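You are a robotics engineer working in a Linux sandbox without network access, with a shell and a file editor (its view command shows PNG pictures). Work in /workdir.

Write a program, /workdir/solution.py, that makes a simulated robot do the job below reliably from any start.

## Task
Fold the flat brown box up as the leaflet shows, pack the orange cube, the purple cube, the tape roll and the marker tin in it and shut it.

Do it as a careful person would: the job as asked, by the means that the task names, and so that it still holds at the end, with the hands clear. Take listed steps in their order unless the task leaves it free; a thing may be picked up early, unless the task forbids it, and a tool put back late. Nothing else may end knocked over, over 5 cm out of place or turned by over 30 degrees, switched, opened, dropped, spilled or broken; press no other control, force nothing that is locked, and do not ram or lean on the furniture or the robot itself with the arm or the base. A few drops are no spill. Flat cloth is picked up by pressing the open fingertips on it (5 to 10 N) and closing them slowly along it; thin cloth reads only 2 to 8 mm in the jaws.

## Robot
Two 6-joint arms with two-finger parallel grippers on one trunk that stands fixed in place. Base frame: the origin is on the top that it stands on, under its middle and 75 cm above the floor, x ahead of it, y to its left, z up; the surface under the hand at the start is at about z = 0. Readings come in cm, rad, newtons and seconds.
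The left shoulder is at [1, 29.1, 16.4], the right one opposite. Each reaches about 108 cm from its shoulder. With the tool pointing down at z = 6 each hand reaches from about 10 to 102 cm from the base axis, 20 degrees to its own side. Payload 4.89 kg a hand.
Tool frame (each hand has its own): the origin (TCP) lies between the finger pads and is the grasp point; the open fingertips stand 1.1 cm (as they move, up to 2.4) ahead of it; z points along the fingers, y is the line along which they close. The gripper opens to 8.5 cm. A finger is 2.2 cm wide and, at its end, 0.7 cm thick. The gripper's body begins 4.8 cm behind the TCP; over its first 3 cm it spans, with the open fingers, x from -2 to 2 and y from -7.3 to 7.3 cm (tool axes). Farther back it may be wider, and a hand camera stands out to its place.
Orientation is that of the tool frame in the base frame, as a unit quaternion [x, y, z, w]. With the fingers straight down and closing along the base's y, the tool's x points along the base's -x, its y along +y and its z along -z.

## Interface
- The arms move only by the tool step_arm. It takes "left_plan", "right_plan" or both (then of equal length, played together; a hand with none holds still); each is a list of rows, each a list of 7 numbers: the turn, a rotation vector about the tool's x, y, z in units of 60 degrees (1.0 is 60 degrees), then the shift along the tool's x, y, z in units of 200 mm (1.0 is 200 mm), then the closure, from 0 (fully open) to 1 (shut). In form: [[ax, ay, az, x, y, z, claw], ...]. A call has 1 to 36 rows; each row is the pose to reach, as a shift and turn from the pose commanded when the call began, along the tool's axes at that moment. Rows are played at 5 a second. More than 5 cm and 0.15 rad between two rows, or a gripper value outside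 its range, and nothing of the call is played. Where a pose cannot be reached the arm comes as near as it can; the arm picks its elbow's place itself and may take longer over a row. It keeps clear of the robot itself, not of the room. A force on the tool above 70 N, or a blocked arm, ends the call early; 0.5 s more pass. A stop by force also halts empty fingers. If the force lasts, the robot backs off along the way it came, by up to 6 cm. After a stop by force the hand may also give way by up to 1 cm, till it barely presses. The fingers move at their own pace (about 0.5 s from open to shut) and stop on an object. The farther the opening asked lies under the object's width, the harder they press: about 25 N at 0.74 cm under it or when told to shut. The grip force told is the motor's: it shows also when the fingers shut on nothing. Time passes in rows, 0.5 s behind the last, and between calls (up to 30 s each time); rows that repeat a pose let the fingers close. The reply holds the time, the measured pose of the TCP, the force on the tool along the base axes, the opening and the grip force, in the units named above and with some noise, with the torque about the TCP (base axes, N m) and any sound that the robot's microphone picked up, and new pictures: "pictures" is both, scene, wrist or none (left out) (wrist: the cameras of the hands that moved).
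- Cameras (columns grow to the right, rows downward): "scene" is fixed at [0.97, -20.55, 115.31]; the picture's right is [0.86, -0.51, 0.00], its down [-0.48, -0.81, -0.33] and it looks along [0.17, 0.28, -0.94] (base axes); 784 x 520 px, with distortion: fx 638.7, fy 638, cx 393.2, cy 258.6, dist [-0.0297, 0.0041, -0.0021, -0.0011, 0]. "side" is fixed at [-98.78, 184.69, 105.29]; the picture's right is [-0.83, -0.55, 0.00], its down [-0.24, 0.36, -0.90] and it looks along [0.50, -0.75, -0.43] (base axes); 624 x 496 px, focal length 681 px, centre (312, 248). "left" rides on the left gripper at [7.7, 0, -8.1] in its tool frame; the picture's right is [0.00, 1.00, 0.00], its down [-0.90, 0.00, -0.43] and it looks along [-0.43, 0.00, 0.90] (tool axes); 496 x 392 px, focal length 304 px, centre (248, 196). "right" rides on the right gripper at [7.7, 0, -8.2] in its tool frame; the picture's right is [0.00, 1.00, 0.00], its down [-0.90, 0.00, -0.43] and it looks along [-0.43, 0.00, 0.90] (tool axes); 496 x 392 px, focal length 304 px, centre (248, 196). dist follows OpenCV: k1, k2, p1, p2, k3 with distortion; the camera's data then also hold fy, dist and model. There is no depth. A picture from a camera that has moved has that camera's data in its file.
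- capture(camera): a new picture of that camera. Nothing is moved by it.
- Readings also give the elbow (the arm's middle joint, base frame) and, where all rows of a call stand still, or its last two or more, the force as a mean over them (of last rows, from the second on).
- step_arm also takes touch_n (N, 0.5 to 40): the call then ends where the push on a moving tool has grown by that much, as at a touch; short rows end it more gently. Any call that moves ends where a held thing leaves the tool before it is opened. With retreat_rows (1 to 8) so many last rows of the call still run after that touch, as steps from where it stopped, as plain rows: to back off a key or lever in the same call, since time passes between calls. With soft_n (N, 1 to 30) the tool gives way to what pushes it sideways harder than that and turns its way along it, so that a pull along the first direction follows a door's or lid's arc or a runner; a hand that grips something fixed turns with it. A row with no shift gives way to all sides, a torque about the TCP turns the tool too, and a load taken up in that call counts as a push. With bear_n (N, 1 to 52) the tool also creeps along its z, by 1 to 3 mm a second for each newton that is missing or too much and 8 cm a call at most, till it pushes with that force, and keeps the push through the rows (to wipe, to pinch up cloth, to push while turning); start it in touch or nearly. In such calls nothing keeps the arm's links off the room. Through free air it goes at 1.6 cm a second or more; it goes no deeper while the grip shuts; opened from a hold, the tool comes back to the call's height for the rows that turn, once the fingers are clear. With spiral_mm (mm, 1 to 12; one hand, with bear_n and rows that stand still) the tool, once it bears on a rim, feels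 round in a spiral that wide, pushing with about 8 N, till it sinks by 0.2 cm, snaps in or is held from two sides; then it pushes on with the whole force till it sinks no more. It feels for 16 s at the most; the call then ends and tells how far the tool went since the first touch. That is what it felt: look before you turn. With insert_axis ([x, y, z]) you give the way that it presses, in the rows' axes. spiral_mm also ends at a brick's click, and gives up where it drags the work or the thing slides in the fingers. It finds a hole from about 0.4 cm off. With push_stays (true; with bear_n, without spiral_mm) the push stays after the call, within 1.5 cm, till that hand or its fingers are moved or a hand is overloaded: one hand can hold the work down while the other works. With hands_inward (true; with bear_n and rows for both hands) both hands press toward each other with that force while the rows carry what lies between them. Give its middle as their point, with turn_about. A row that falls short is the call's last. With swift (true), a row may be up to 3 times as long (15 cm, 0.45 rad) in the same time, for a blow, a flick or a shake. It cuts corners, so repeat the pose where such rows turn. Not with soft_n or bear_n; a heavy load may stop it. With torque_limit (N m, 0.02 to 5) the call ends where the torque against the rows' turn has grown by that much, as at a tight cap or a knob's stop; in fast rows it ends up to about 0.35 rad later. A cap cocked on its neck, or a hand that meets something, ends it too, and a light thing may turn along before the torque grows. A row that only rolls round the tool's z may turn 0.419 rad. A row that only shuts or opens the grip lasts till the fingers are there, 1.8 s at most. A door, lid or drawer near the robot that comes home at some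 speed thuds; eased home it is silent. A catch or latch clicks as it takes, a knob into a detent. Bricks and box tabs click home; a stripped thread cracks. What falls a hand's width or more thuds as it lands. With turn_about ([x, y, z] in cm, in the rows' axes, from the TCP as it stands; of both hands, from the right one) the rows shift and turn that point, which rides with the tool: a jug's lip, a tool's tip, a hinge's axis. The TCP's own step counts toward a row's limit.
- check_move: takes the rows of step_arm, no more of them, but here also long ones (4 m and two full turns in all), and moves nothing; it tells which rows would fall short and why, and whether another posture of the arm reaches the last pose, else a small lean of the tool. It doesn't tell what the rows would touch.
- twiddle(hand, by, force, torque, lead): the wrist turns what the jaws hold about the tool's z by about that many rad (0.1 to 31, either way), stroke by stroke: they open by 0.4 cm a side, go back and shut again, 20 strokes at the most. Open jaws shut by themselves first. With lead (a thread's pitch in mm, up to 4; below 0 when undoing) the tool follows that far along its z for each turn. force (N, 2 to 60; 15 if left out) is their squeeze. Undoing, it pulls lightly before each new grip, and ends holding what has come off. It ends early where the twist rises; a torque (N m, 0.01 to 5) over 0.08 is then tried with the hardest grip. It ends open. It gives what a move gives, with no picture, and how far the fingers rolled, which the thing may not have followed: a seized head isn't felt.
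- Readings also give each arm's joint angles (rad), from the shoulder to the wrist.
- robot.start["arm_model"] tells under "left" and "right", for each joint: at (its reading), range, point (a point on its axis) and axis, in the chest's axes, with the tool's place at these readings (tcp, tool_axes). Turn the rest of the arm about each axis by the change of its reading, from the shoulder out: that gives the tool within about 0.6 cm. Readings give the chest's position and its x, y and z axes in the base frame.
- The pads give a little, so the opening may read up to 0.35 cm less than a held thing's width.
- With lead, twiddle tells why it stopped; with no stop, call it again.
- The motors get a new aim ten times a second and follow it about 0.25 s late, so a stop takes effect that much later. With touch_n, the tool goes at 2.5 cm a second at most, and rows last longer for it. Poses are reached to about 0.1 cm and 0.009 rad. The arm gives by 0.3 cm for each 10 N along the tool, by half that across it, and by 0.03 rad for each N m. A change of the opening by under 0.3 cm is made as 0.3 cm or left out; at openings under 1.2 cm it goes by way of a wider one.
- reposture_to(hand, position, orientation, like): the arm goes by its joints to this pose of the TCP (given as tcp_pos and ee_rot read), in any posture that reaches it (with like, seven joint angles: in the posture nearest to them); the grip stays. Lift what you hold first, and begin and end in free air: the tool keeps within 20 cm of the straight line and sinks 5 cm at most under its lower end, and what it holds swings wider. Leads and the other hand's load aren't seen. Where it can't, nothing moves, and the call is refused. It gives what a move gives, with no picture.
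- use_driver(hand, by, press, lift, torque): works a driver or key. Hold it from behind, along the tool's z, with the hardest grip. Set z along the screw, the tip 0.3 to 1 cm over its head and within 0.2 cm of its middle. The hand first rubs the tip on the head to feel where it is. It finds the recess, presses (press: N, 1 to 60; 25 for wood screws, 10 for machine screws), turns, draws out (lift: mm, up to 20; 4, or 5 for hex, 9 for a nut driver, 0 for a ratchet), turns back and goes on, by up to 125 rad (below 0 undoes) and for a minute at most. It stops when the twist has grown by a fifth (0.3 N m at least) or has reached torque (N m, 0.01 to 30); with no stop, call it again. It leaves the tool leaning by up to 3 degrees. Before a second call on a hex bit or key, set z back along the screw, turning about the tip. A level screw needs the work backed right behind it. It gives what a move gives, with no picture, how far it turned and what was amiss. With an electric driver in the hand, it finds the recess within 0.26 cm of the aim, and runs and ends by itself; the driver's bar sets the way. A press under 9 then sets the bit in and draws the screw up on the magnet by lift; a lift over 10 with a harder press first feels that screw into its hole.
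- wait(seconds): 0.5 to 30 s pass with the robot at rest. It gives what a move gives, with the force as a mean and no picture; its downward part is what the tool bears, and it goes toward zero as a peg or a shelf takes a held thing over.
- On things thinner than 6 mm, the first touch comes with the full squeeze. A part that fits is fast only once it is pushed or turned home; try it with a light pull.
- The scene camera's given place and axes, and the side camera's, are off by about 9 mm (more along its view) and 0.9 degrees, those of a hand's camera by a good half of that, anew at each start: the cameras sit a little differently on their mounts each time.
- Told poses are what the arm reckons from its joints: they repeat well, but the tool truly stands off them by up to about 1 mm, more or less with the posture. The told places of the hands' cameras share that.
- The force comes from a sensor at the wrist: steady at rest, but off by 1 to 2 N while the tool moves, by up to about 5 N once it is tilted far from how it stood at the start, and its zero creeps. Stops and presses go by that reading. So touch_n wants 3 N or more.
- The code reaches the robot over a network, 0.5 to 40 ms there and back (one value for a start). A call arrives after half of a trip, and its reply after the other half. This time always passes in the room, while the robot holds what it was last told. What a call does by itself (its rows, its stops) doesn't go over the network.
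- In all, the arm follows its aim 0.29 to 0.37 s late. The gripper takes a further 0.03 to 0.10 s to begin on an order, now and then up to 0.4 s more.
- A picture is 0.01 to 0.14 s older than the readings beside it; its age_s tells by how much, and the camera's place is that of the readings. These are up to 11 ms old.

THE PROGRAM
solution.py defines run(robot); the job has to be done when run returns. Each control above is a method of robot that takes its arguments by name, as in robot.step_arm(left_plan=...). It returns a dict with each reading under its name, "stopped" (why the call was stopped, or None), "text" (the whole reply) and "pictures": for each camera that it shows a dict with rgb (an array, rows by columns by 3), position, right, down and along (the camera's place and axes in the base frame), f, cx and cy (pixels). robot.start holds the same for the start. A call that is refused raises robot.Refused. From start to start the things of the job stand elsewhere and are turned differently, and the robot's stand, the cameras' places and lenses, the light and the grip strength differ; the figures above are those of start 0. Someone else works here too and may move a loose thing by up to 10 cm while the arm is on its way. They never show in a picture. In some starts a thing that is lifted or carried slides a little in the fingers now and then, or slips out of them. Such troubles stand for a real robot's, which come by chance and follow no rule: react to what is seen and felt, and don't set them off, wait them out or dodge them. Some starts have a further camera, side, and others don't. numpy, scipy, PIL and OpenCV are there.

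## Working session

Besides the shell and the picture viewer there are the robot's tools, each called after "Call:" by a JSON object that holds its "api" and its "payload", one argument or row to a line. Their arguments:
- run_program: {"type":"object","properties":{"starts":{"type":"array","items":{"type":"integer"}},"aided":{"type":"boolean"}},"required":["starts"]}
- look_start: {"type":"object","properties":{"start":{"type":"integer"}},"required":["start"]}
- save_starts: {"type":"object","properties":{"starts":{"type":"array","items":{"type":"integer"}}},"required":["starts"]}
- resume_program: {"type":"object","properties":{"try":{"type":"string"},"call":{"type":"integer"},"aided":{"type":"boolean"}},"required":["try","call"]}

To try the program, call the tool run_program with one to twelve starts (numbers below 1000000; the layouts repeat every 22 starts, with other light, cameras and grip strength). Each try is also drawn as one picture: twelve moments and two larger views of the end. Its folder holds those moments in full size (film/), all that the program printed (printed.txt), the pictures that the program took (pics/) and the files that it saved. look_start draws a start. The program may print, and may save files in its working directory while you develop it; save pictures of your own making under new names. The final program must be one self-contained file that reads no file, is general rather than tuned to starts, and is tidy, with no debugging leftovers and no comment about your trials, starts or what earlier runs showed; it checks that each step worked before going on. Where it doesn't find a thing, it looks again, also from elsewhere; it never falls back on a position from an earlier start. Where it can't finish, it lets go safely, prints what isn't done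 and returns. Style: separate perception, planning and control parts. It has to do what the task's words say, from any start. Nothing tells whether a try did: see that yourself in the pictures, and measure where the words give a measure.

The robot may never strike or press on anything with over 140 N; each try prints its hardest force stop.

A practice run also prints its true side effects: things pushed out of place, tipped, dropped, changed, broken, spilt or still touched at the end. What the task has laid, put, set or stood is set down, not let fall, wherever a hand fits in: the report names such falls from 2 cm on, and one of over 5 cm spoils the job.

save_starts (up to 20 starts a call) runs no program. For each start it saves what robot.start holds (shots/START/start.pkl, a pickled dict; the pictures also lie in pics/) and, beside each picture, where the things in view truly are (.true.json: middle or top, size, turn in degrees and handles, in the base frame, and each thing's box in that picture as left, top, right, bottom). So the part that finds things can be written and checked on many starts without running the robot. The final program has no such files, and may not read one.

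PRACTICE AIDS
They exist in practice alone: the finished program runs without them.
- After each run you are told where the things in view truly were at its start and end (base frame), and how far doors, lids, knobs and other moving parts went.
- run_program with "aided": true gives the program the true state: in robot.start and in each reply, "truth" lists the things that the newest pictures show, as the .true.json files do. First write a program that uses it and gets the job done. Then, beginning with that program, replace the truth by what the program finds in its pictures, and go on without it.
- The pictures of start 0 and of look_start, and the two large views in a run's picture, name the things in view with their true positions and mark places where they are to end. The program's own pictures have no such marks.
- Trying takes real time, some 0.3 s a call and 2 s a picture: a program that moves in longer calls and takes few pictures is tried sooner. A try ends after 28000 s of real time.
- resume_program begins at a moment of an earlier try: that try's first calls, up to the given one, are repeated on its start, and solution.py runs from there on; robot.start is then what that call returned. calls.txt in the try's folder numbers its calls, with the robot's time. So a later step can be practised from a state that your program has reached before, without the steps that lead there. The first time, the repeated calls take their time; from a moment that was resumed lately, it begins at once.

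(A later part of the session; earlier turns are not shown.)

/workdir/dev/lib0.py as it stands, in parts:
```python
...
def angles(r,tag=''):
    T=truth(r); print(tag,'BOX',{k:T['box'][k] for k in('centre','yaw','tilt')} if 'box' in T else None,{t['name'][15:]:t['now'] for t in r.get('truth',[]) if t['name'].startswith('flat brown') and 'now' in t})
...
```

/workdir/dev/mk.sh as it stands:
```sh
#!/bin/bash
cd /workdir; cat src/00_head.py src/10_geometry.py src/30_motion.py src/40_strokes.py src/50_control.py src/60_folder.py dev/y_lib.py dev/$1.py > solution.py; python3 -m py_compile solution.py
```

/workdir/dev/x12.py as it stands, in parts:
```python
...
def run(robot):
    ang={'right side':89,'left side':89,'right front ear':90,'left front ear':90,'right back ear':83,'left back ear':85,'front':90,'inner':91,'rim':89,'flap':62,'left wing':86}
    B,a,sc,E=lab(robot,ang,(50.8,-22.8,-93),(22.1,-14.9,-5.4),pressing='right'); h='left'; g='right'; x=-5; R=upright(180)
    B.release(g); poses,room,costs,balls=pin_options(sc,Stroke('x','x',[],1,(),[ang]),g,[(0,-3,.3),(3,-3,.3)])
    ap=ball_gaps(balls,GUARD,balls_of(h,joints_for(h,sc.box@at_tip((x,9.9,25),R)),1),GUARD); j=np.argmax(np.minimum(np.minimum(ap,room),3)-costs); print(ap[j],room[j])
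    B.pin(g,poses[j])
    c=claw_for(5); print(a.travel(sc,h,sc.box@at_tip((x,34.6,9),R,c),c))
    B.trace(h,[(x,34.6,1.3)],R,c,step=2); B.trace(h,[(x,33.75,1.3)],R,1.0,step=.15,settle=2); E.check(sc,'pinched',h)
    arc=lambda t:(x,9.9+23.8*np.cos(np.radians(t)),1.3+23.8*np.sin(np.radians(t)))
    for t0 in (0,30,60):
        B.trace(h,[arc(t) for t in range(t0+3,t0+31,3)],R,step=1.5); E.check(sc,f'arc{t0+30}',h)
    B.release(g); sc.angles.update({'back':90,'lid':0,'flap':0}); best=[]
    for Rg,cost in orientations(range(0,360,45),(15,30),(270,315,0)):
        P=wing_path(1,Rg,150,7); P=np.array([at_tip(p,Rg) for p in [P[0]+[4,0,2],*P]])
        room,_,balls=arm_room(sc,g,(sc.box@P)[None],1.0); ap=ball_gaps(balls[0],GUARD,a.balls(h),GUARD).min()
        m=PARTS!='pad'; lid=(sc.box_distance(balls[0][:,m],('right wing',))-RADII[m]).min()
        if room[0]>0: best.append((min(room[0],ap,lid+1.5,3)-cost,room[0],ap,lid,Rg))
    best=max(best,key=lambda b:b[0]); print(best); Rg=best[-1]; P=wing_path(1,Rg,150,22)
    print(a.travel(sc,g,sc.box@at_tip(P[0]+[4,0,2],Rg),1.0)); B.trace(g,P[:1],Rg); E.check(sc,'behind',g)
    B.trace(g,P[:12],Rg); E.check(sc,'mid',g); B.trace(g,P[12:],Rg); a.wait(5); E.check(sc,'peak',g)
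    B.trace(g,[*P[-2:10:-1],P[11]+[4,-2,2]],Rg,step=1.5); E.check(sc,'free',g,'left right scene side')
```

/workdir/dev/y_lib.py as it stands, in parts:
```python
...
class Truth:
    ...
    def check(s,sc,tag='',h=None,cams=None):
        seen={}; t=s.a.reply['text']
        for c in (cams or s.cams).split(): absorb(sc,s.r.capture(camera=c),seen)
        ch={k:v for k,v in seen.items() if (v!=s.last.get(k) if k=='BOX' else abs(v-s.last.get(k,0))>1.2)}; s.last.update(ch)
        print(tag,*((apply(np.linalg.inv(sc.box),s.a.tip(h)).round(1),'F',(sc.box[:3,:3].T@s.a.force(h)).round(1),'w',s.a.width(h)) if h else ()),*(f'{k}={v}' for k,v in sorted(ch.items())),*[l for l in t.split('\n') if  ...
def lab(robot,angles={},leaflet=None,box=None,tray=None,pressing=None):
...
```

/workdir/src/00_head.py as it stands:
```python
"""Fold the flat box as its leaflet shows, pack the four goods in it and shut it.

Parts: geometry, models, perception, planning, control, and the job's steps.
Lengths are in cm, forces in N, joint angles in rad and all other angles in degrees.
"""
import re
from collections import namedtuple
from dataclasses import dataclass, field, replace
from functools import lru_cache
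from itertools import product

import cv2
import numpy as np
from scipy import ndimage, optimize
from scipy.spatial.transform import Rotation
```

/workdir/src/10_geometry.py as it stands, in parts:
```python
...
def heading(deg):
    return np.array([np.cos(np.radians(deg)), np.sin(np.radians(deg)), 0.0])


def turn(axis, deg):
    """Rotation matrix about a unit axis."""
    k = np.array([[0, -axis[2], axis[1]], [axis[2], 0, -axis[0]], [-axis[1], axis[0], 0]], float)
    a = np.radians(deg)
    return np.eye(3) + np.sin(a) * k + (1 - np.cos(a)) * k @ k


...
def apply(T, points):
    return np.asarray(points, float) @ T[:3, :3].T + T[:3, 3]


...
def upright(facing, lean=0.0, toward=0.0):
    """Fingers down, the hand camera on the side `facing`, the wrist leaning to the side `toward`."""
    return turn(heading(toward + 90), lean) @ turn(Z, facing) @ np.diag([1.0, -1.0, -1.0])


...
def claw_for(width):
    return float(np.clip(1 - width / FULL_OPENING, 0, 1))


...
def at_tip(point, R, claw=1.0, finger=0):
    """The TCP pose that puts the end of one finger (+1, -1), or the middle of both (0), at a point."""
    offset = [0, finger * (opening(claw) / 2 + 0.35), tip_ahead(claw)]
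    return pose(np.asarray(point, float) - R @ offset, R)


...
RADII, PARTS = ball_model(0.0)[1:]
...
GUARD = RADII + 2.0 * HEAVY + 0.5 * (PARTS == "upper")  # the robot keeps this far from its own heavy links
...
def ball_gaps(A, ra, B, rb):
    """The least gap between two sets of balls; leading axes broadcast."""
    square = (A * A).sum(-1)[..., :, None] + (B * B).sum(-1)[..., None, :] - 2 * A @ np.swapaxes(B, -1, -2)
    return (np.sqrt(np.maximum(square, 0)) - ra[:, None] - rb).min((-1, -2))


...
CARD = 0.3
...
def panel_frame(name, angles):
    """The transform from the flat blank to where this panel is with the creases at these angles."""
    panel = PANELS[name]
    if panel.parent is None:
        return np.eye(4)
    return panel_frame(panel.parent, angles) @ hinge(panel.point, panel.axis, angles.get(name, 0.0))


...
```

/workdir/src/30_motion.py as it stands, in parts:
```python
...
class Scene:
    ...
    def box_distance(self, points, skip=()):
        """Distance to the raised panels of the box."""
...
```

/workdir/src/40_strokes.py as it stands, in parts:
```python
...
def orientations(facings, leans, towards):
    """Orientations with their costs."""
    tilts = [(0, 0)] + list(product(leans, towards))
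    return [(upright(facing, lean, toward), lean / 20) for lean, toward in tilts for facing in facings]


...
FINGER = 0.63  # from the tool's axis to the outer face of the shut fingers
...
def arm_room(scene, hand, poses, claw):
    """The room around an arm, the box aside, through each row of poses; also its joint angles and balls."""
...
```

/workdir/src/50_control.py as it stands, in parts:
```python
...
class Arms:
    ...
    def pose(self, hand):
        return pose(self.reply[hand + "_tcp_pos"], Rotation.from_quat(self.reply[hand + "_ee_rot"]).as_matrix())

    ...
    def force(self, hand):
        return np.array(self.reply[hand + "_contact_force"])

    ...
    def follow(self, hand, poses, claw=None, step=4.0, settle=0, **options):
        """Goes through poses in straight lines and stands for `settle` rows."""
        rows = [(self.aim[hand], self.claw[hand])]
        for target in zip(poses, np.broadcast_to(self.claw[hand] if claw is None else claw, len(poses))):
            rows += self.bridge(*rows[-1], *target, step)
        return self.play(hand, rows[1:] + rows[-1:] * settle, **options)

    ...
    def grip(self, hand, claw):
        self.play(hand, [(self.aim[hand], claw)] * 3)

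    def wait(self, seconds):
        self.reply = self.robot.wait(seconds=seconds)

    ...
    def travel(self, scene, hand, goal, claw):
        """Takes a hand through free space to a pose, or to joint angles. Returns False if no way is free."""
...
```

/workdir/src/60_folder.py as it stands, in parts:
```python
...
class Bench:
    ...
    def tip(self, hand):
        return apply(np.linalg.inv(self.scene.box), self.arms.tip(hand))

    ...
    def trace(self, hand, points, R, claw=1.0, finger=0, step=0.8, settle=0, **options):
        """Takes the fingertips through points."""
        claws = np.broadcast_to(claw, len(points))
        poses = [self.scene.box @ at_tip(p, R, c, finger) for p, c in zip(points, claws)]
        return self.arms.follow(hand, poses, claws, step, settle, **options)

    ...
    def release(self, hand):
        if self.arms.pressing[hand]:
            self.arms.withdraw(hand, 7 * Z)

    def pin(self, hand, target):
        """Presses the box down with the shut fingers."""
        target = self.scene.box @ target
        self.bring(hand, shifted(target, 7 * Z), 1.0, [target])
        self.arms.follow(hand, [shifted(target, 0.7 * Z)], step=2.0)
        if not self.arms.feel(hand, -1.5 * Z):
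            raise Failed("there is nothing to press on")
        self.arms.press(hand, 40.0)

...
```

Call:
{"api": "resume_program", "payload": {
  "try": "049_start11",
  "call": 361,
  "aided": true
}}

```text
start 11: the program crashed; ended at 542 s after 9 calls; force stops 1, the hardest at 82 N; side effects: parcel is still touched; parcel flap is still touched; picture: runs/050_start11/film.png
truly, at the start (base frame, cm): flat brown box middle [9.6, -22.1, 0.2], turned 10.0 degrees; orange cube middle [13.2, -61.8, 2.1], turned -40.0 degrees; flat brown box inside top [9.6, -22.0, 0.3], turned 10.0 degrees; purple cube middle [19.5, -68.7, 2.1], turned -52.0 degrees; tape roll middle [5.4, -68.9, 1.4], turned -47.0 degrees; marker tin middle [11.8, -75.8, 1.9], turned -47.0 degrees; flat box leaflet middle [49.2, -23.0, 13.3], turned -90.0 degrees; small white box middle [48.1, 10.1, 3.4], turned -90.0 degrees; mailer box lid middle [74.0, -39.7, 7.5], turned to -0.0 degrees (shut 0.0, open 125.0); violet test lamp middle [43.6, -83.6, 4.2], turned 142.0 degrees; flat brown box right back ear middle [19.1, -7.8, 0.2], turned to 0.0 degrees (shut 90.0, open 0.0); large mailer box middle [77.2, -39.8, 4.1], turned -91.0 degrees; flat brown box right side middle [21.3, -20.0, 0.2], turned to 0.0 degrees (shut 90.0, open 0.0); test lamp switch middle [41.7, -86.1, 3.0], turned to 7.0 degrees (shut -7.0, open 7.0); flat brown box right lid wing middle [15.9, 4.1, 0.2], turned to 0.0 degrees (shut 90.0, open 0.0); flat brown box right front ear middle [23.5, -32.3, 0.2], turned to -0.0 degrees (shut 90.0, open 0.0)
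truly, at the end (base frame, cm): flat brown box middle [22.2, -14.8, 0.2], turned -5.0 degrees; orange cube middle [13.2, -61.8, 2.1], turned -40.0 degrees; flat brown box inside top [22.2, -14.6, 0.3], turned -5.0 degrees; purple cube middle [19.5, -68.7, 2.1], turned -52.0 degrees; tape roll middle [5.4, -68.9, 1.4], turned -47.0 degrees; marker tin middle [11.8, -75.8, 1.9], turned -47.0 degrees; flat brown box lid flap middle [25.3, 18.8, 2.4], turned to 89.4 degrees (shut 90.0, open 0.0); flat brown box inner wall middle [21.4, -24.0, 2.7], turned to 91.2 degrees (shut 90.0, open 0.0); flat brown box front wall middle [21.3, -24.7, 2.7], turned to 89.4 degrees (shut 90.0, open 0.0); flat brown box wall top middle [21.4, -24.3, 5.2], turned to 88.0 degrees (shut 90.0, open 0.0); flat brown box right side middle [31.6, -15.6, 2.7], turned to 89.1 degrees (shut 90.0, open 0.0); flat brown box left lid wing middle [15.4, 10.6, 2.2], turned to 86.1 degrees (shut 90.0, open 0.0); flat brown box left side middle [12.8, -13.9, 2.7], turned to 89.8 degrees (shut 90.0, open 0.0); flat brown box lid middle [24.4, 9.4, 0.2], turned to 0.4 degrees (shut 90.0, open 0.0); flat brown box right back ear middle [29.7, -5.5, 2.7], turned to 82.5 degrees (shut 90.0, open 0.0); flat brown box left back ear middle [16.5, -4.4, 2.7], turned to 84.5 degrees (shut 90.0, open 0.0)
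truly, parts that move: mailer box lid turns from 0 (shut) to 125 (open) degrees: -0 at the start, -0 to -0 on the way, -0 at the end; flat brown box right back ear turns from 90 (shut) to 0 (open) degrees: 0 at the start, 0 to 82.6 on the way, 82.5 at the end; flat brown box right side turns from 90 (shut) to 0 (open) degrees: 0 at the start, 0 to 89.2 on the way, 89.1 at the end; test lamp switch turns from -7 (shut) to 7 (open) degrees: 7 at the start, 7 to 7 on the way, 7 at the end; flat brown box right lid wing turns from 90 (shut) to 0 (open) degrees: 0 at the start, 0 to 1.2 on the way, 1.2 at the end; flat brown box right front ear turns from 90 (shut) to 0 (open) degrees: -0 at the start, -0 to -0 on the way, -0 at the end; flat brown box left lid wing turns from 90 (shut) to 0 (open) degrees: 0.6 at the start, 0.4 to 146.8 on the way, 86.1 at the end; flat brown box lid turns from 90 (shut) to 0 (open) degrees: 0.2 at the start, -0.1 to 0.4 on the way, 0.4 at the end
4.749882628461221 3.710728088124014
True
Traceback (most recent call last):
  File "solution.py", line 940, in run
    B.trace(h,[(x,34.6,1.3)],R,c,step=2); B.trace(h,[(x,33.75,1.3)],R,1.0,step=.15,settle=2); E.check(sc,'pinched',h)
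                                          ~~~~~~~^^^^^^^^^^^^^^^^^^^^^^^^^^^^^^^^^^^^^^^^^^^
  File "solution.py", line 779, in trace
    return self.arms.follow(hand, poses, claws, step, settle, **options)
           ~~~~~~~~~~~~~~~~^^^^^^^^^^^^^^^^^^^^^^^^^^^^^^^^^^^^^^^^^^^^^
  File "solution.py", line 707, in follow
    return self.play(hand, rows[1:] + rows[-1:] * settle, **options)
           ~~~~~~~~~^^^^^^^^^^^^^^^^^^^^^^^^^^^^^^^^^^^^^^^^^^^^^^^^
  File "solution.py", line 690, in play
    raise Failed(f"the {hand} hand's move ended early ({stopped})")
<run_path>.Failed: the left hand's move ended early (stopped in row 8 (right hand): the force on the tool passed its limit at 82 N (the readings are from after the stop); the commanded pose is now the measured one)
```

```bash
cd /workdir; sed -i 's/def pin(self, hand, target):/def pin(self, hand, target, force=40.0):/; s/self.arms.press(hand, 40.0)/self.arms.press(hand, force)/' src/60_folder.py; sed -i 's/B.pin(g,poses\[j\])/B.pin(g,poses[j],12)/' dev/x12.py; dev/mk.sh x12
```

```text
(no output)
```

Call:
{"api": "resume_program", "payload": {
  "try": "049_start11",
  "call": 361,
  "aided": true
}}

```text
start 11: the program crashed; ended at 542 s after 9 calls; force stops 1, the hardest at 70 N; side effects: parcel is still touched; parcel flap is still touched; picture: runs/051_start11/film.png
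truly, at the start (base frame, cm): flat brown box middle [9.6, -22.1, 0.2], turned 10.0 degrees; orange cube middle [13.2, -61.8, 2.1], turned -40.0 degrees; flat brown box inside top [9.6, -22.0, 0.3], turned 10.0 degrees; purple cube middle [19.5, -68.7, 2.1], turned -52.0 degrees; tape roll middle [5.4, -68.9, 1.4], turned -47.0 degrees; marker tin middle [11.8, -75.8, 1.9], turned -47.0 degrees; flat box leaflet middle [49.2, -23.0, 13.3], turned -90.0 degrees; small white box middle [48.1, 10.1, 3.4], turned -90.0 degrees; mailer box lid middle [74.0, -39.7, 7.5], turned to -0.0 degrees (shut 0.0, open 125.0); violet test lamp middle [43.6, -83.6, 4.2], turned 142.0 degrees; flat brown box right back ear middle [19.1, -7.8, 0.2], turned to 0.0 degrees (shut 90.0, open 0.0); large mailer box middle [77.2, -39.8, 4.1], turned -91.0 degrees; flat brown box right side middle [21.3, -20.0, 0.2], turned to 0.0 degrees (shut 90.0, open 0.0); test lamp switch middle [41.7, -86.1, 3.0], turned to 7.0 degrees (shut -7.0, open 7.0); flat brown box right lid wing middle [15.9, 4.1, 0.2], turned to 0.0 degrees (shut 90.0, open 0.0); flat brown box right front ear middle [23.5, -32.3, 0.2], turned to -0.0 degrees (shut 90.0, open 0.0)
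truly, at the end (base frame, cm): flat brown box middle [22.2, -14.8, 0.2], turned -5.0 degrees; orange cube middle [13.2, -61.8, 2.1], turned -40.0 degrees; flat brown box inside top [22.2, -14.7, 0.3], turned -5.0 degrees; purple cube middle [19.5, -68.7, 2.1], turned -52.0 degrees; tape roll middle [5.4, -68.9, 1.4], turned -47.0 degrees; marker tin middle [11.8, -75.8, 1.9], turned -47.0 degrees; flat brown box lid flap middle [25.2, 18.8, 2.3], turned to 89.6 degrees (shut 90.0, open 0.0); flat brown box inner wall middle [21.3, -24.0, 2.7], turned to 91.2 degrees (shut 90.0, open 0.0); flat brown box front wall middle [21.3, -24.7, 2.7], turned to 89.4 degrees (shut 90.0, open 0.0); flat brown box wall top middle [21.3, -24.4, 5.2], turned to 88.0 degrees (shut 90.0, open 0.0); flat brown box left side middle [12.8, -14.0, 2.7], turned to 89.8 degrees (shut 90.0, open 0.0); flat brown box left lid wing middle [15.3, 10.6, 2.2], turned to 86.1 degrees (shut 90.0, open 0.0); flat brown box right side middle [31.6, -15.7, 2.7], turned to 89.1 degrees (shut 90.0, open 0.0); flat brown box lid middle [24.4, 9.4, 0.2], turned to 0.2 degrees (shut 90.0, open 0.0); flat brown box left back ear middle [16.5, -4.4, 2.7], turned to 84.5 degrees (shut 90.0, open 0.0); flat brown box right back ear middle [29.7, -5.5, 2.7], turned to 82.4 degrees (shut 90.0, open 0.0)
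truly, parts that move: mailer box lid turns from 0 (shut) to 125 (open) degrees: -0 at the start, -0 to -0 on the way, -0 at the end; flat brown box right back ear turns from 90 (shut) to 0 (open) degrees: 0 at the start, 0 to 82.5 on the way, 82.4 at the end; flat brown box right side turns from 90 (shut) to 0 (open) degrees: 0 at the start, 0 to 89.1 on the way, 89.1 at the end; test lamp switch turns from -7 (shut) to 7 (open) degrees: 7 at the start, 7 to 7 on the way, 7 at the end; flat brown box right lid wing turns from 90 (shut) to 0 (open) degrees: 0 at the start, 0 to 1.2 on the way, 1.2 at the end; flat brown box right front ear turns from 90 (shut) to 0 (open) degrees: -0 at the start, -0 to -0 on the way, -0 at the end; flat brown box back wall turns from 90 (shut) to 0 (open) degrees: -0.2 at the start, -0.2 to 0 on the way, -0 at the end; flat brown box lid turns from 90 (shut) to 0 (open) degrees: 0.2 at the start, -0 to 0.2 on the way, 0.2 at the end
4.749882628461221 3.710728088124014
True
Traceback (most recent call last):
  File "solution.py", line 940, in run
    B.trace(h,[(x,34.6,1.3)],R,c,step=2); B.trace(h,[(x,33.75,1.3)],R,1.0,step=.15,settle=2); E.check(sc,'pinched',h)
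                                          ~~~~~~~^^^^^^^^^^^^^^^^^^^^^^^^^^^^^^^^^^^^^^^^^^^
  File "solution.py", line 779, in trace
    return self.arms.follow(hand, poses, claws, step, settle, **options)
           ~~~~~~~~~~~~~~~~^^^^^^^^^^^^^^^^^^^^^^^^^^^^^^^^^^^^^^^^^^^^^
  File "solution.py", line 707, in follow
    return self.play(hand, rows[1:] + rows[-1:] * settle, **options)
           ~~~~~~~~~^^^^^^^^^^^^^^^^^^^^^^^^^^^^^^^^^^^^^^^^^^^^^^^^
  File "solution.py", line 690, in play
    raise Failed(f"the {hand} hand's move ended early ({stopped})")
<run_path>.Failed: the left hand's move ended early (stopped in row 8 (right hand): the force on the tool passed its limit at 70 N (the readings are from after the stop); the commanded pose is now the measured one)
```

```bash
cd /workdir; tail -9 runs/051_start11/calls.txt | tr '\n' ';'; cat > dev/x13.py <<'E'
def run(robot):
    ang={'right side':89,'left side':89,'right front ear':90,'left front ear':90,'right back ear':83,'left back ear':85,'front':90,'inner':91,'rim':89,'flap':62,'left wing':86}
    B,a,sc,E=lab(robot,ang,(50.8,-22.8,-93),(22.1,-14.9,-5.4),pressing='right'); h='left'; g='right'; x=-5; R=upright(180)
    print(a.force(g),B.tip(g),a.pose(g)[:3,:3])
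    for w in (4,3,2,1.4,1,.6,0):
        try: B.trace(h,[(x,33.75+.85*w/5,1.3)],R,claw_for(w),step=.15,settle=2)
        except Failed as e: print(e)
        E.check(sc,f'w{w}',h,'left'); print('   ',a.force(g),B.tip(g))
E
dev/mk.sh x13
```

```text
362 523.4 s step_arm;363 528.9 s step_arm;364 530.5 s step_arm;365 531.9 s step_arm;366 534.1 s step_arm;367 536.8 s step_arm;368 538.3 s step_arm;369 539.7 s step_arm;370 541.7 s step_arm;
```

Call:
{"api": "resume_program", "payload": {
  "try": "051_start11",
  "call": 369,
  "aided": true
}}

```text
start 11: the program ran to its end; ended at 550 s after 14 calls; force stops 0; side effects: parcel is still touched; parcel flap is still touched; picture: runs/052_start11/film.png
truly, at the start (base frame, cm): flat brown box middle [9.6, -22.1, 0.2], turned 10.0 degrees; orange cube middle [13.2, -61.8, 2.1], turned -40.0 degrees; flat brown box inside top [9.6, -22.0, 0.3], turned 10.0 degrees; purple cube middle [19.5, -68.7, 2.1], turned -52.0 degrees; tape roll middle [5.4, -68.9, 1.4], turned -47.0 degrees; marker tin middle [11.8, -75.8, 1.9], turned -47.0 degrees; flat box leaflet middle [49.2, -23.0, 13.3], turned -90.0 degrees; small white box middle [48.1, 10.1, 3.4], turned -90.0 degrees; mailer box lid middle [74.0, -39.7, 7.5], turned to -0.0 degrees (shut 0.0, open 125.0); violet test lamp middle [43.6, -83.6, 4.2], turned 142.0 degrees; flat brown box right back ear middle [19.1, -7.8, 0.2], turned to 0.0 degrees (shut 90.0, open 0.0); large mailer box middle [77.2, -39.8, 4.1], turned -91.0 degrees; flat brown box right side middle [21.3, -20.0, 0.2], turned to 0.0 degrees (shut 90.0, open 0.0); test lamp switch middle [41.7, -86.1, 3.0], turned to 7.0 degrees (shut -7.0, open 7.0); flat brown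 box right lid wing middle [15.9, 4.1, 0.2], turned to 0.0 degrees (shut 90.0, open 0.0); flat brown box right front ear middle [23.5, -32.3, 0.2], turned to -0.0 degrees (shut 90.0, open 0.0)
truly, at the end (base frame, cm): flat brown box middle [22.1, -14.8, 0.2], turned -5.0 degrees; orange cube middle [13.2, -61.8, 2.1], turned -40.0 degrees; flat brown box inside top [22.2, -14.6, 0.3], turned -5.0 degrees; purple cube middle [19.5, -68.7, 2.1], turned -52.0 degrees; tape roll middle [5.4, -68.9, 1.4], turned -47.0 degrees; marker tin middle [11.8, -75.8, 1.9], turned -47.0 degrees; flat brown box lid flap middle [25.2, 18.8, 2.2], turned to 90.0 degrees (shut 90.0, open 0.0); flat brown box inner wall middle [21.3, -24.0, 2.7], turned to 91.2 degrees (shut 90.0, open 0.0); flat brown box front wall middle [21.2, -24.7, 2.7], turned to 89.4 degrees (shut 90.0, open 0.0); flat brown box wall top middle [21.3, -24.4, 5.2], turned to 87.9 degrees (shut 90.0, open 0.0); flat brown box left side middle [12.8, -14.0, 2.7], turned to 89.8 degrees (shut 90.0, open 0.0); flat brown box left lid wing middle [15.3, 10.6, 2.1], turned to 86.1 degrees (shut 90.0, open 0.0); flat brown box right side middle [31.5, -15.7, 2.7], turned to 89.1 degrees (shut 90.0, open 0.0); flat brown box lid middle [24.4, 9.4, 0.2], turned to -0.0 degrees (shut 90.0, open 0.0); flat brown box left back ear middle [16.4, -4.4, 2.7], turned to 84.5 degrees (shut 90.0, open 0.0); flat brown box right back ear middle [29.7, -5.5, 2.7], turned to 82.4 degrees (shut 90.0, open 0.0)
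truly, parts that move: mailer box lid turns from 0 (shut) to 125 (open) degrees: -0 at the start, -0 to -0 on the way, -0 at the end; flat brown box right back ear turns from 90 (shut) to 0 (open) degrees: 0 at the start, 0 to 82.5 on the way, 82.4 at the end; flat brown box right side turns from 90 (shut) to 0 (open) degrees: 0 at the start, 0 to 89.1 on the way, 89.1 at the end; test lamp switch turns from -7 (shut) to 7 (open) degrees: 7 at the start, 7 to 7 on the way, 7 at the end; flat brown box right lid wing turns from 90 (shut) to 0 (open) degrees: 0 at the start, 0 to 1.2 on the way, 1.2 at the end; flat brown box right front ear turns from 90 (shut) to 0 (open) degrees: -0 at the start, -0 to -0 on the way, -0 at the end; flat brown box back wall turns from 90 (shut) to 0 (open) degrees: -0.2 at the start, -0.2 to 0 on the way, 0 at the end; flat brown box lid turns from 90 (shut) to 0 (open) degrees: 0.2 at the start, -0 to 0.2 on the way, -0 at the end
[-2.7 -1.7 12.9] [-0.03 -3.02  0.32] [[ 0.77  0.64 -0.  ]
 [ 0.64 -0.77 -0.  ]
 [-0.    0.   -1.  ]]
w4 [-5.1 34.4  1.3] F [0.1 0.  0.3] w 4.0 BOX=(22.1, -14.9, 0.2, -5.0, 0)
    [-2.8 -1.9 12.9] [-0.03 -3.02  0.31]
w3 [-5.  34.3  1.3] F [-0.1  0.1  0.4] w 3.04
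    [-2.6 -1.7 13.1] [-0.03 -3.02  0.31]
w2 [-5.1 34.1  1.3] F [-0.2  0.8  1.1] w 2.05 flap=71.7
    [-2.8 -1.8 13.5] [-0.02 -3.01  0.32]
w1.4 [-5.  34.   1.3] F [-0.2  1.8  1.2] w 1.36 flap=77.6
    [-2.8 -1.7 13.1] [-0.02 -3.01  0.32]
w1 [-5.  34.   1.3] F [-0.6  1.9  1.1] w 0.99 flap=81.4
    [-2.9 -2.1 13.5] [-0.02 -3.01  0.32]
w0.6 [-5.  33.9  1.3] F [0.2 1.4 0.8] w 0.56 flap=85.5
    [-3.  -1.8 12.9] [-0.01 -3.01  0.31]
w0 [-5.  33.7  1.3] F [0.2 3.4 0.6] w 0.31 BOX=(22.1, -14.8, 0.2, -5.0, 0) flap=90.0
    [-2.8 -0.7 10.2] [-0.01 -3.11  0.32]
```

```bash
cd /workdir; tail -2 runs/052_start11/calls.txt | tr '\n' ';'; python3 - <<'E'
s=open('/workdir/dev/x12.py').read()
i=s.index("    B.release(g); poses"); j=s.index("    arc=lambda")
s=s[:i]+"    a.pressing[g]=12; a.claw[h]=1.0\n"+s[j:]
s=s.replace("(22.1,-14.9,-5.4)","(22.1,-14.85,-5.4)")
open('/workdir/dev/x13.py','w').write(s)
E
dev/mk.sh x13
```

```text
382 550.1 s step_arm;383 550.1 s capture;
```

Call:
{"api": "resume_program", "payload": {
  "try": "052_start11",
  "call": 382,
  "aided": true
}}

```text
start 11: the program ran to its end; ended at 583 s after 26 calls; force stops 0; side effects: parcel front is still touched; parcel flap is still touched; picture: runs/053_start11/film.png
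truly, at the start (base frame, cm): flat brown box middle [9.6, -22.1, 0.2], turned 10.0 degrees; orange cube middle [13.2, -61.8, 2.1], turned -40.0 degrees; flat brown box inside top [9.6, -22.0, 0.3], turned 10.0 degrees; purple cube middle [19.5, -68.7, 2.1], turned -52.0 degrees; tape roll middle [5.4, -68.9, 1.4], turned -47.0 degrees; marker tin middle [11.8, -75.8, 1.9], turned -47.0 degrees; flat box leaflet middle [49.2, -23.0, 13.3], turned -90.0 degrees; small white box middle [48.1, 10.1, 3.4], turned -90.0 degrees; mailer box lid middle [74.0, -39.7, 7.5], turned to -0.0 degrees (shut 0.0, open 125.0); violet test lamp middle [43.6, -83.6, 4.2], turned 142.0 degrees; flat brown box right back ear middle [19.1, -7.8, 0.2], turned to 0.0 degrees (shut 90.0, open 0.0); large mailer box middle [77.2, -39.8, 4.1], turned -91.0 degrees; flat brown box right side middle [21.3, -20.0, 0.2], turned to 0.0 degrees (shut 90.0, open 0.0); test lamp switch middle [41.7, -86.1, 3.0], turned to 7.0 degrees (shut -7.0, open 7.0); flat brown box right lid wing middle [15.9, 4.1, 0.2], turned to 0.0 degrees (shut 90.0, open 0.0); flat brown box right front ear middle [23.5, -32.3, 0.2], turned to -0.0 degrees (shut 90.0, open 0.0)
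truly, at the end (base frame, cm): flat brown box middle [19.0, -23.6, 1.4], turned -5.0 degrees; orange cube middle [13.2, -61.8, 2.1], turned -40.0 degrees; flat brown box inside top [19.1, -23.5, 1.6], turned -5.0 degrees; purple cube middle [19.5, -68.7, 2.1], turned -52.0 degrees; tape roll middle [5.4, -68.9, 1.4], turned -47.0 degrees; marker tin middle [11.8, -75.8, 1.9], turned -47.0 degrees; flat brown box lid flap middle [23.2, -4.9, 25.6], turned to 21.5 degrees (shut 90.0, open 0.0); flat brown box left lid wing middle [12.8, -9.1, 16.9], turned to 86.0 degrees (shut 90.0, open 0.0); flat brown box lid middle [21.8, -8.2, 14.9], turned to 4.8 degrees (shut 90.0, open 0.0); flat brown box right lid wing middle [32.7, -9.1, 14.1], turned to 0.3 degrees (shut 90.0, open 0.0); flat box leaflet middle [50.8, -22.8, 13.3], turned -93.0 degrees; flat brown box right side middle [28.6, -24.6, 3.0], turned to 89.1 degrees (shut 90.0, open 0.0); flat brown box right back ear middle [26.8, -14.7, 3.6], turned to 87.4 degrees (shut 90.0, open 0.0); flat brown box left back ear middle [13.6, -13.5, 4.9], turned to 87.7 degrees (shut 90.0, open 0.0); flat brown box back wall middle [20.3, -12.7, 4.0], turned to 61.7 degrees (shut 90.0, open 0.0); flat brown box right front ear middle [24.8, -33.9, 3.0], turned to 89.6 degrees (shut 90.0, open 0.0)
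truly, parts that move: mailer box lid turns from 0 (shut) to 125 (open) degrees: -0 at the start, -0 to -0 on the way, -0 at the end; flat brown box right back ear turns from 90 (shut) to 0 (open) degrees: 0 at the start, 0 to 87.4 on the way, 87.4 at the end; flat brown box right side turns from 90 (shut) to 0 (open) degrees: 0 at the start, 0 to 89.1 on the way, 89.1 at the end; test lamp switch turns from -7 (shut) to 7 (open) degrees: 7 at the start, 7 to 7 on the way, 7 at the end; flat brown box right lid wing turns from 90 (shut) to 0 (open) degrees: 0 at the start, 0 to 1.2 on the way, 0.3 at the end; flat brown box right front ear turns from 90 (shut) to 0 (open) degrees: -0 at the start, -0 to 89.6 on the way, 89.6 at the end; flat brown box lid flap turns from 90 (shut) to 0 (open) degrees: 61.6 at the start, -1.5 to 90 on the way, 21.5 at the end; flat brown box inner wall turns from 90 (shut) to 0 (open) degrees: 91.2 at the start, 91.2 to 91.3 on the way, 91.3 at the end
arc30 [-5.2 30.4 13.2] F [-0.9 -1.3 -1.9] w 0.28 BOX=(22.2, -14.8, 0.2, -5.0, 0) flap=57.0 lid=12.2
arc60 [-5.1 21.6 22. ] F [-0.5 -0.4 -3.5] w 0.28 BOX=(22.2, -14.7, 0.2, -5.0, 0) LBE=87.0 RBE=86.5 flap=27.6 lid=10.2
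arc90 [-5.1 10.  25.2] F [-1.9  1.4 -3.4] w 0.31 BOX=(22.2, -14.8, 0.2, -5.0, 0) back=83.0 flap=-1.5 lid=8.4
(np.float64(1.3903032323409898), np.float64(9.93243334994081), np.float64(4.566209750432623), np.float64(1.3903032323409898), array([[-0.61,  0.71, -0.35],
       [ 0.61,  0.71,  0.35],
       [ 0.5 ,  0.  , -0.87]]))
True
behind [11.7 21.  19.1] F [5.6 1.8 3.2] w 0.0 BOX=(21.4, -23.7, 1.1, -4.0, 5) back=58.8 flap=21.5 lid=4.6
mid [13.5  7.7 19. ] F [1.  1.3 0.4] w 0.0 BOX=(19.0, -23.6, 1.4, -5.0, 6) back=61.8 rim=87.8
peak [ 6.7  7.2 19. ] F [1.4 1.3 0.1] w 0.0
free [15.3  5.4 21.1] F [ 0.8  1.  -0.2] w 0.0
```

```bash
cd /workdir; cat > dev/x12.py <<'E'
def wing_path(s,th,R,peak,count):
    F=panel_frame('lid',{'back':th}); r=3.4
    normal=F[:3,:3]@np.array([s*np.sin(np.radians(peak)),0,-np.cos(np.radians(peak))])
    half=1.1*abs(normal@R[:,0])+FINGER*abs(normal@R[:,1])+CARD/2
    w=np.radians(np.linspace(-50,peak-np.degrees(np.arcsin(half/r)),count))
    return apply(F,np.column_stack([s*(8.85+r*np.cos(w)),np.full(count,28.7),.15+r*np.sin(w)]))
def hold(th,flap,depth,x=0,facing=180,claw=1.0):
    F=panel_frame('lid',{'back':th}); up=heading(th+flap)[[2,0,1]]
    R=turn(X,th+flap-90)@upright(facing)
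    return at_tip(apply(F,[x,33.7,.15])-depth*up,R,claw)
def run(robot):
    ang={'right side':89,'left side':89,'right front ear':90,'left front ear':90,'right back ear':83,'left back ear':85,'front':90,'inner':91,'rim':89,'flap':62,'left wing':86}
    B,a,sc,E=lab(robot,ang,(50.8,-22.8,-93),(22.1,-14.85,-5.4)); h='left'; g='right'; x=0; R=upright(180); a.pressing[g]=12
    pin=np.linalg.inv(sc.box)@a.pose(g); pin[2,3]=2.66
    c=claw_for(5); print(a.travel(sc,h,sc.box@at_tip((x,34.6,9),R,c),c))
    B.trace(h,[(x,34.6,1.)],R,c,step=2)
    for w in (1.4,.7,0): B.trace(h,[(x,33.72+.85*w/5,1.)],R,claw_for(w),step=.15,settle=2)
    E.check(sc,'pinched',h)
    a.follow(h,[sc.box@hold(t,90-t,-.85) for t in range(3,94,3)],step=1.5); a.wait(4); E.check(sc,'up',h)
    a.follow(h,[sc.box@hold(t,0,-.85) for t in range(90,59,-3)],step=1.5); E.check(sc,'lean',h)
    a.follow(h,[sc.box@hold(60,0,-.85)],claw_for(1.2),settle=2); a.follow(h,[sc.box@hold(60,0,2.3)],step=1)
    a.grip(h,claw_for(.7)); a.grip(h,1.); E.check(sc,'deep',h)
    B.release(g); sc.angles.update({'back':60,'lid':0,'flap':0}); best=[]
    for Rg,cost in orientations(range(0,360,45),(15,30),range(0,360,45)):
        P=wing_path(1,60,Rg,150,7); P=np.array([at_tip(p,Rg) for p in [P[0]+[4,0,2],*P]])
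        room,_,balls=arm_room(sc,g,(sc.box@P)[None],1.0); ap=ball_gaps(balls[0],GUARD,a.balls(h),GUARD).min()
        m=PARTS!='pad'; lid=(sc.box_distance(balls[0][:,m],('right wing',))-RADII[m]).min()
        if room[0]>0: best.append((min(room[0],ap,lid+1.5,3)-.5*cost,room[0],ap,lid,Rg))
    best=max(best,key=lambda b:b[0]); print(best); Rg=best[-1]; P=wing_path(1,60,Rg,150,22)
    print(a.travel(sc,g,sc.box@at_tip(P[0]+[4,0,2],Rg),1.0)); B.trace(g,P[:1],Rg); E.check(sc,'behind',g)
    B.trace(g,P[:7],Rg); E.check(sc,'mid',g);B.trace(g,P[7:13],Rg); E.check(sc,'mid',g); B.trace(g,P[13:],Rg); a.wait(5); E.check(sc,'peak',g)
    B.trace(g,[*P[-2:10:-1],P[11]+[4,-2,2]],Rg,step=1.5); E.check(sc,'free',g,'left right scene side')
E
dev/mk.sh x12
```

```text
(no output)
```

Call:
{"api": "resume_program", "payload": {
  "try": "051_start11",
  "call": 366,
  "aided": true
}}

```text
start 11: the program ran to its end; ended at 593 s after 41 calls; force stops 0; side effects: parcel lid is still touched; parcel flap is still touched; picture: runs/054_start11/film.png
truly, at the start (base frame, cm): flat brown box middle [9.6, -22.1, 0.2], turned 10.0 degrees; orange cube middle [13.2, -61.8, 2.1], turned -40.0 degrees; flat brown box inside top [9.6, -22.0, 0.3], turned 10.0 degrees; purple cube middle [19.5, -68.7, 2.1], turned -52.0 degrees; tape roll middle [5.4, -68.9, 1.4], turned -47.0 degrees; marker tin middle [11.8, -75.8, 1.9], turned -47.0 degrees; flat box leaflet middle [49.2, -23.0, 13.3], turned -90.0 degrees; small white box middle [48.1, 10.1, 3.4], turned -90.0 degrees; mailer box lid middle [74.0, -39.7, 7.5], turned to -0.0 degrees (shut 0.0, open 125.0); violet test lamp middle [43.6, -83.6, 4.2], turned 142.0 degrees; flat brown box right back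 ear middle [19.1, -7.8, 0.2], turned to 0.0 degrees (shut 90.0, open 0.0); large mailer box middle [77.2, -39.8, 4.1], turned -91.0 degrees; flat brown box right side middle [21.3, -20.0, 0.2], turned to 0.0 degrees (shut 90.0, open 0.0); test lamp switch middle [41.7, -86.1, 3.0], turned to 7.0 degrees (shut -7.0, open 7.0); flat brown box right lid wing middle [15.9, 4.1, 0.2], turned to 0.0 degrees (shut 90.0, open 0.0); flat brown box right front ear middle [23.5, -32.3, 0.2], turned to -0.0 degrees (shut 90.0, open 0.0)
truly, at the end (base frame, cm): flat brown box middle [13.6, -15.5, 1.5], turned -10.0 degrees; orange cube middle [13.2, -61.8, 2.1], turned -40.0 degrees; flat brown box inside top [13.6, -15.4, 1.7], turned -10.0 degrees; purple cube middle [19.5, -68.7, 2.1], turned -52.0 degrees; tape roll middle [5.4, -68.9, 1.4], turned -47.0 degrees; marker tin middle [11.8, -75.8, 1.9], turned -47.0 degrees; flat brown box lid flap middle [21.0, 7.5, 22.9], turned to 2.3 degrees (shut 90.0, open 0.0); flat brown box right lid wing middle [28.3, -1.1, 12.9], turned to 55.9 degrees (shut 90.0, open 0.0); flat brown box lid middle [18.5, 1.9, 13.2], turned to 7.8 degrees (shut 90.0, open 0.0); flat brown box left lid wing middle [9.6, 2.0, 15.9], turned to 85.8 degrees (shut 90.0, open 0.0); flat brown box right back ear middle [22.2, -7.2, 3.1], turned to 86.4 degrees (shut 90.0, open 0.0); flat brown box back wall middle [16.0, -4.3, 3.4], turned to 50.5 degrees (shut 90.0, open 0.0); flat brown box left back ear middle [9.3, -4.8, 5.0], turned to 86.8 degrees (shut 90.0, open 0.0); flat brown box right side middle [23.1, -17.3, 2.6], turned to 89.1 degrees (shut 90.0, open 0.0); small white box middle [48.1, 10.1, 3.4], turned -90.0 degrees; flat box leaflet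 middle [50.8, -22.8, 13.3], turned -93.0 degrees
truly, parts that move: mailer box lid turns from 0 (shut) to 125 (open) degrees: -0 at the start, -0 to -0 on the way, -0 at the end; flat brown box right back ear turns from 90 (shut) to 0 (open) degrees: 0 at the start, 0 to 89.1 on the way, 86.4 at the end; flat brown box right side turns from 90 (shut) to 0 (open) degrees: 0 at the start, 0 to 89.1 on the way, 89.1 at the end; test lamp switch turns from -7 (shut) to 7 (open) degrees: 7 at the start, 7 to 7 on the way, 7 at the end; flat brown box right lid wing turns from 90 (shut) to 0 (open) degrees: 0 at the start, -5.8 to 111.9 on the way, 55.9 at the end; flat brown box right front ear turns from 90 (shut) to 0 (open) degrees: -0 at the start, -0 to 89.6 on the way, 89.6 at the end; flat brown box back wall turns from 90 (shut) to 0 (open) degrees: -0.2 at the start, -0.2 to 83.9 on the way, 50.5 at the end; flat brown box lid turns from 90 (shut) to 0 (open) degrees: 0.2 at the start, -0 to 11.9 on the way, 7.8 at the end
True
pinched [-0.2 33.7  1. ] F [-0.1  0.5  0.3] w 0.28 BOX=(22.3, -14.9, 0.2, -5.0, 0) flap=89.7
up [-0.   8.7 24.7] F [-0.1  1.3  0.1] w 0.28 LBE=89.2 back=83.9 flap=-5.3 lid=11.1
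lean [-0.1 22.9 21.4] F [-1.1 -1.8 -1.6] w 0.28 BOX=(22.3, -15.7, 0.3, -5.0, 1) LBE=87.2 back=54.4 flap=1.1 lid=3.4
deep [ 0.1 21.1 18.7] F [-1.3  0.1  0.7] w 0.28 BOX=(22.2, -16.2, 0.2, -5.0, 0) back=56.0
(np.float64(2.5600589827384987), np.float64(6.250868424929504), np.float64(4.301767704253491), np.float64(1.4350589827384987), array([[ 0.98, -0.02, -0.18],
       [ 0.02, -0.98,  0.18],
       [-0.18, -0.18, -0.97]]))
True
behind [15.1 23.  15.2] F [29.6  1.4 -2.4] w 0.0 BOX=(17.8, -16.6, 0.9, -8.0, 5) RBE=86.3 Rwing=-5.8 back=49.9 flap=3.0 lid=8.2
mid [15.8 19.7 16.4] F [ 5.7  4.  -2.5] w 0.0 BOX=(13.1, -15.3, 1.4, -12.0, 8) Rwing=29.9 back=51.8 lid=6.4
mid [11.  17.  17.8] F [ 5.1  1.9 -0.2] w 0.0 BOX=(13.0, -15.4, 1.5, -12.0, 8) Rwing=111.9
peak [ 6.5 16.8 17.7] F [ 1.3 -0.2 -0.2] w 0.0 BOX=(13.6, -15.5, 1.5, -10.0, 8) Rwing=55.9 back=50.5 lid=7.7
free [15.2 15.2 19.6] F [ 0.3  0.7 -0.1] w 0.0
```

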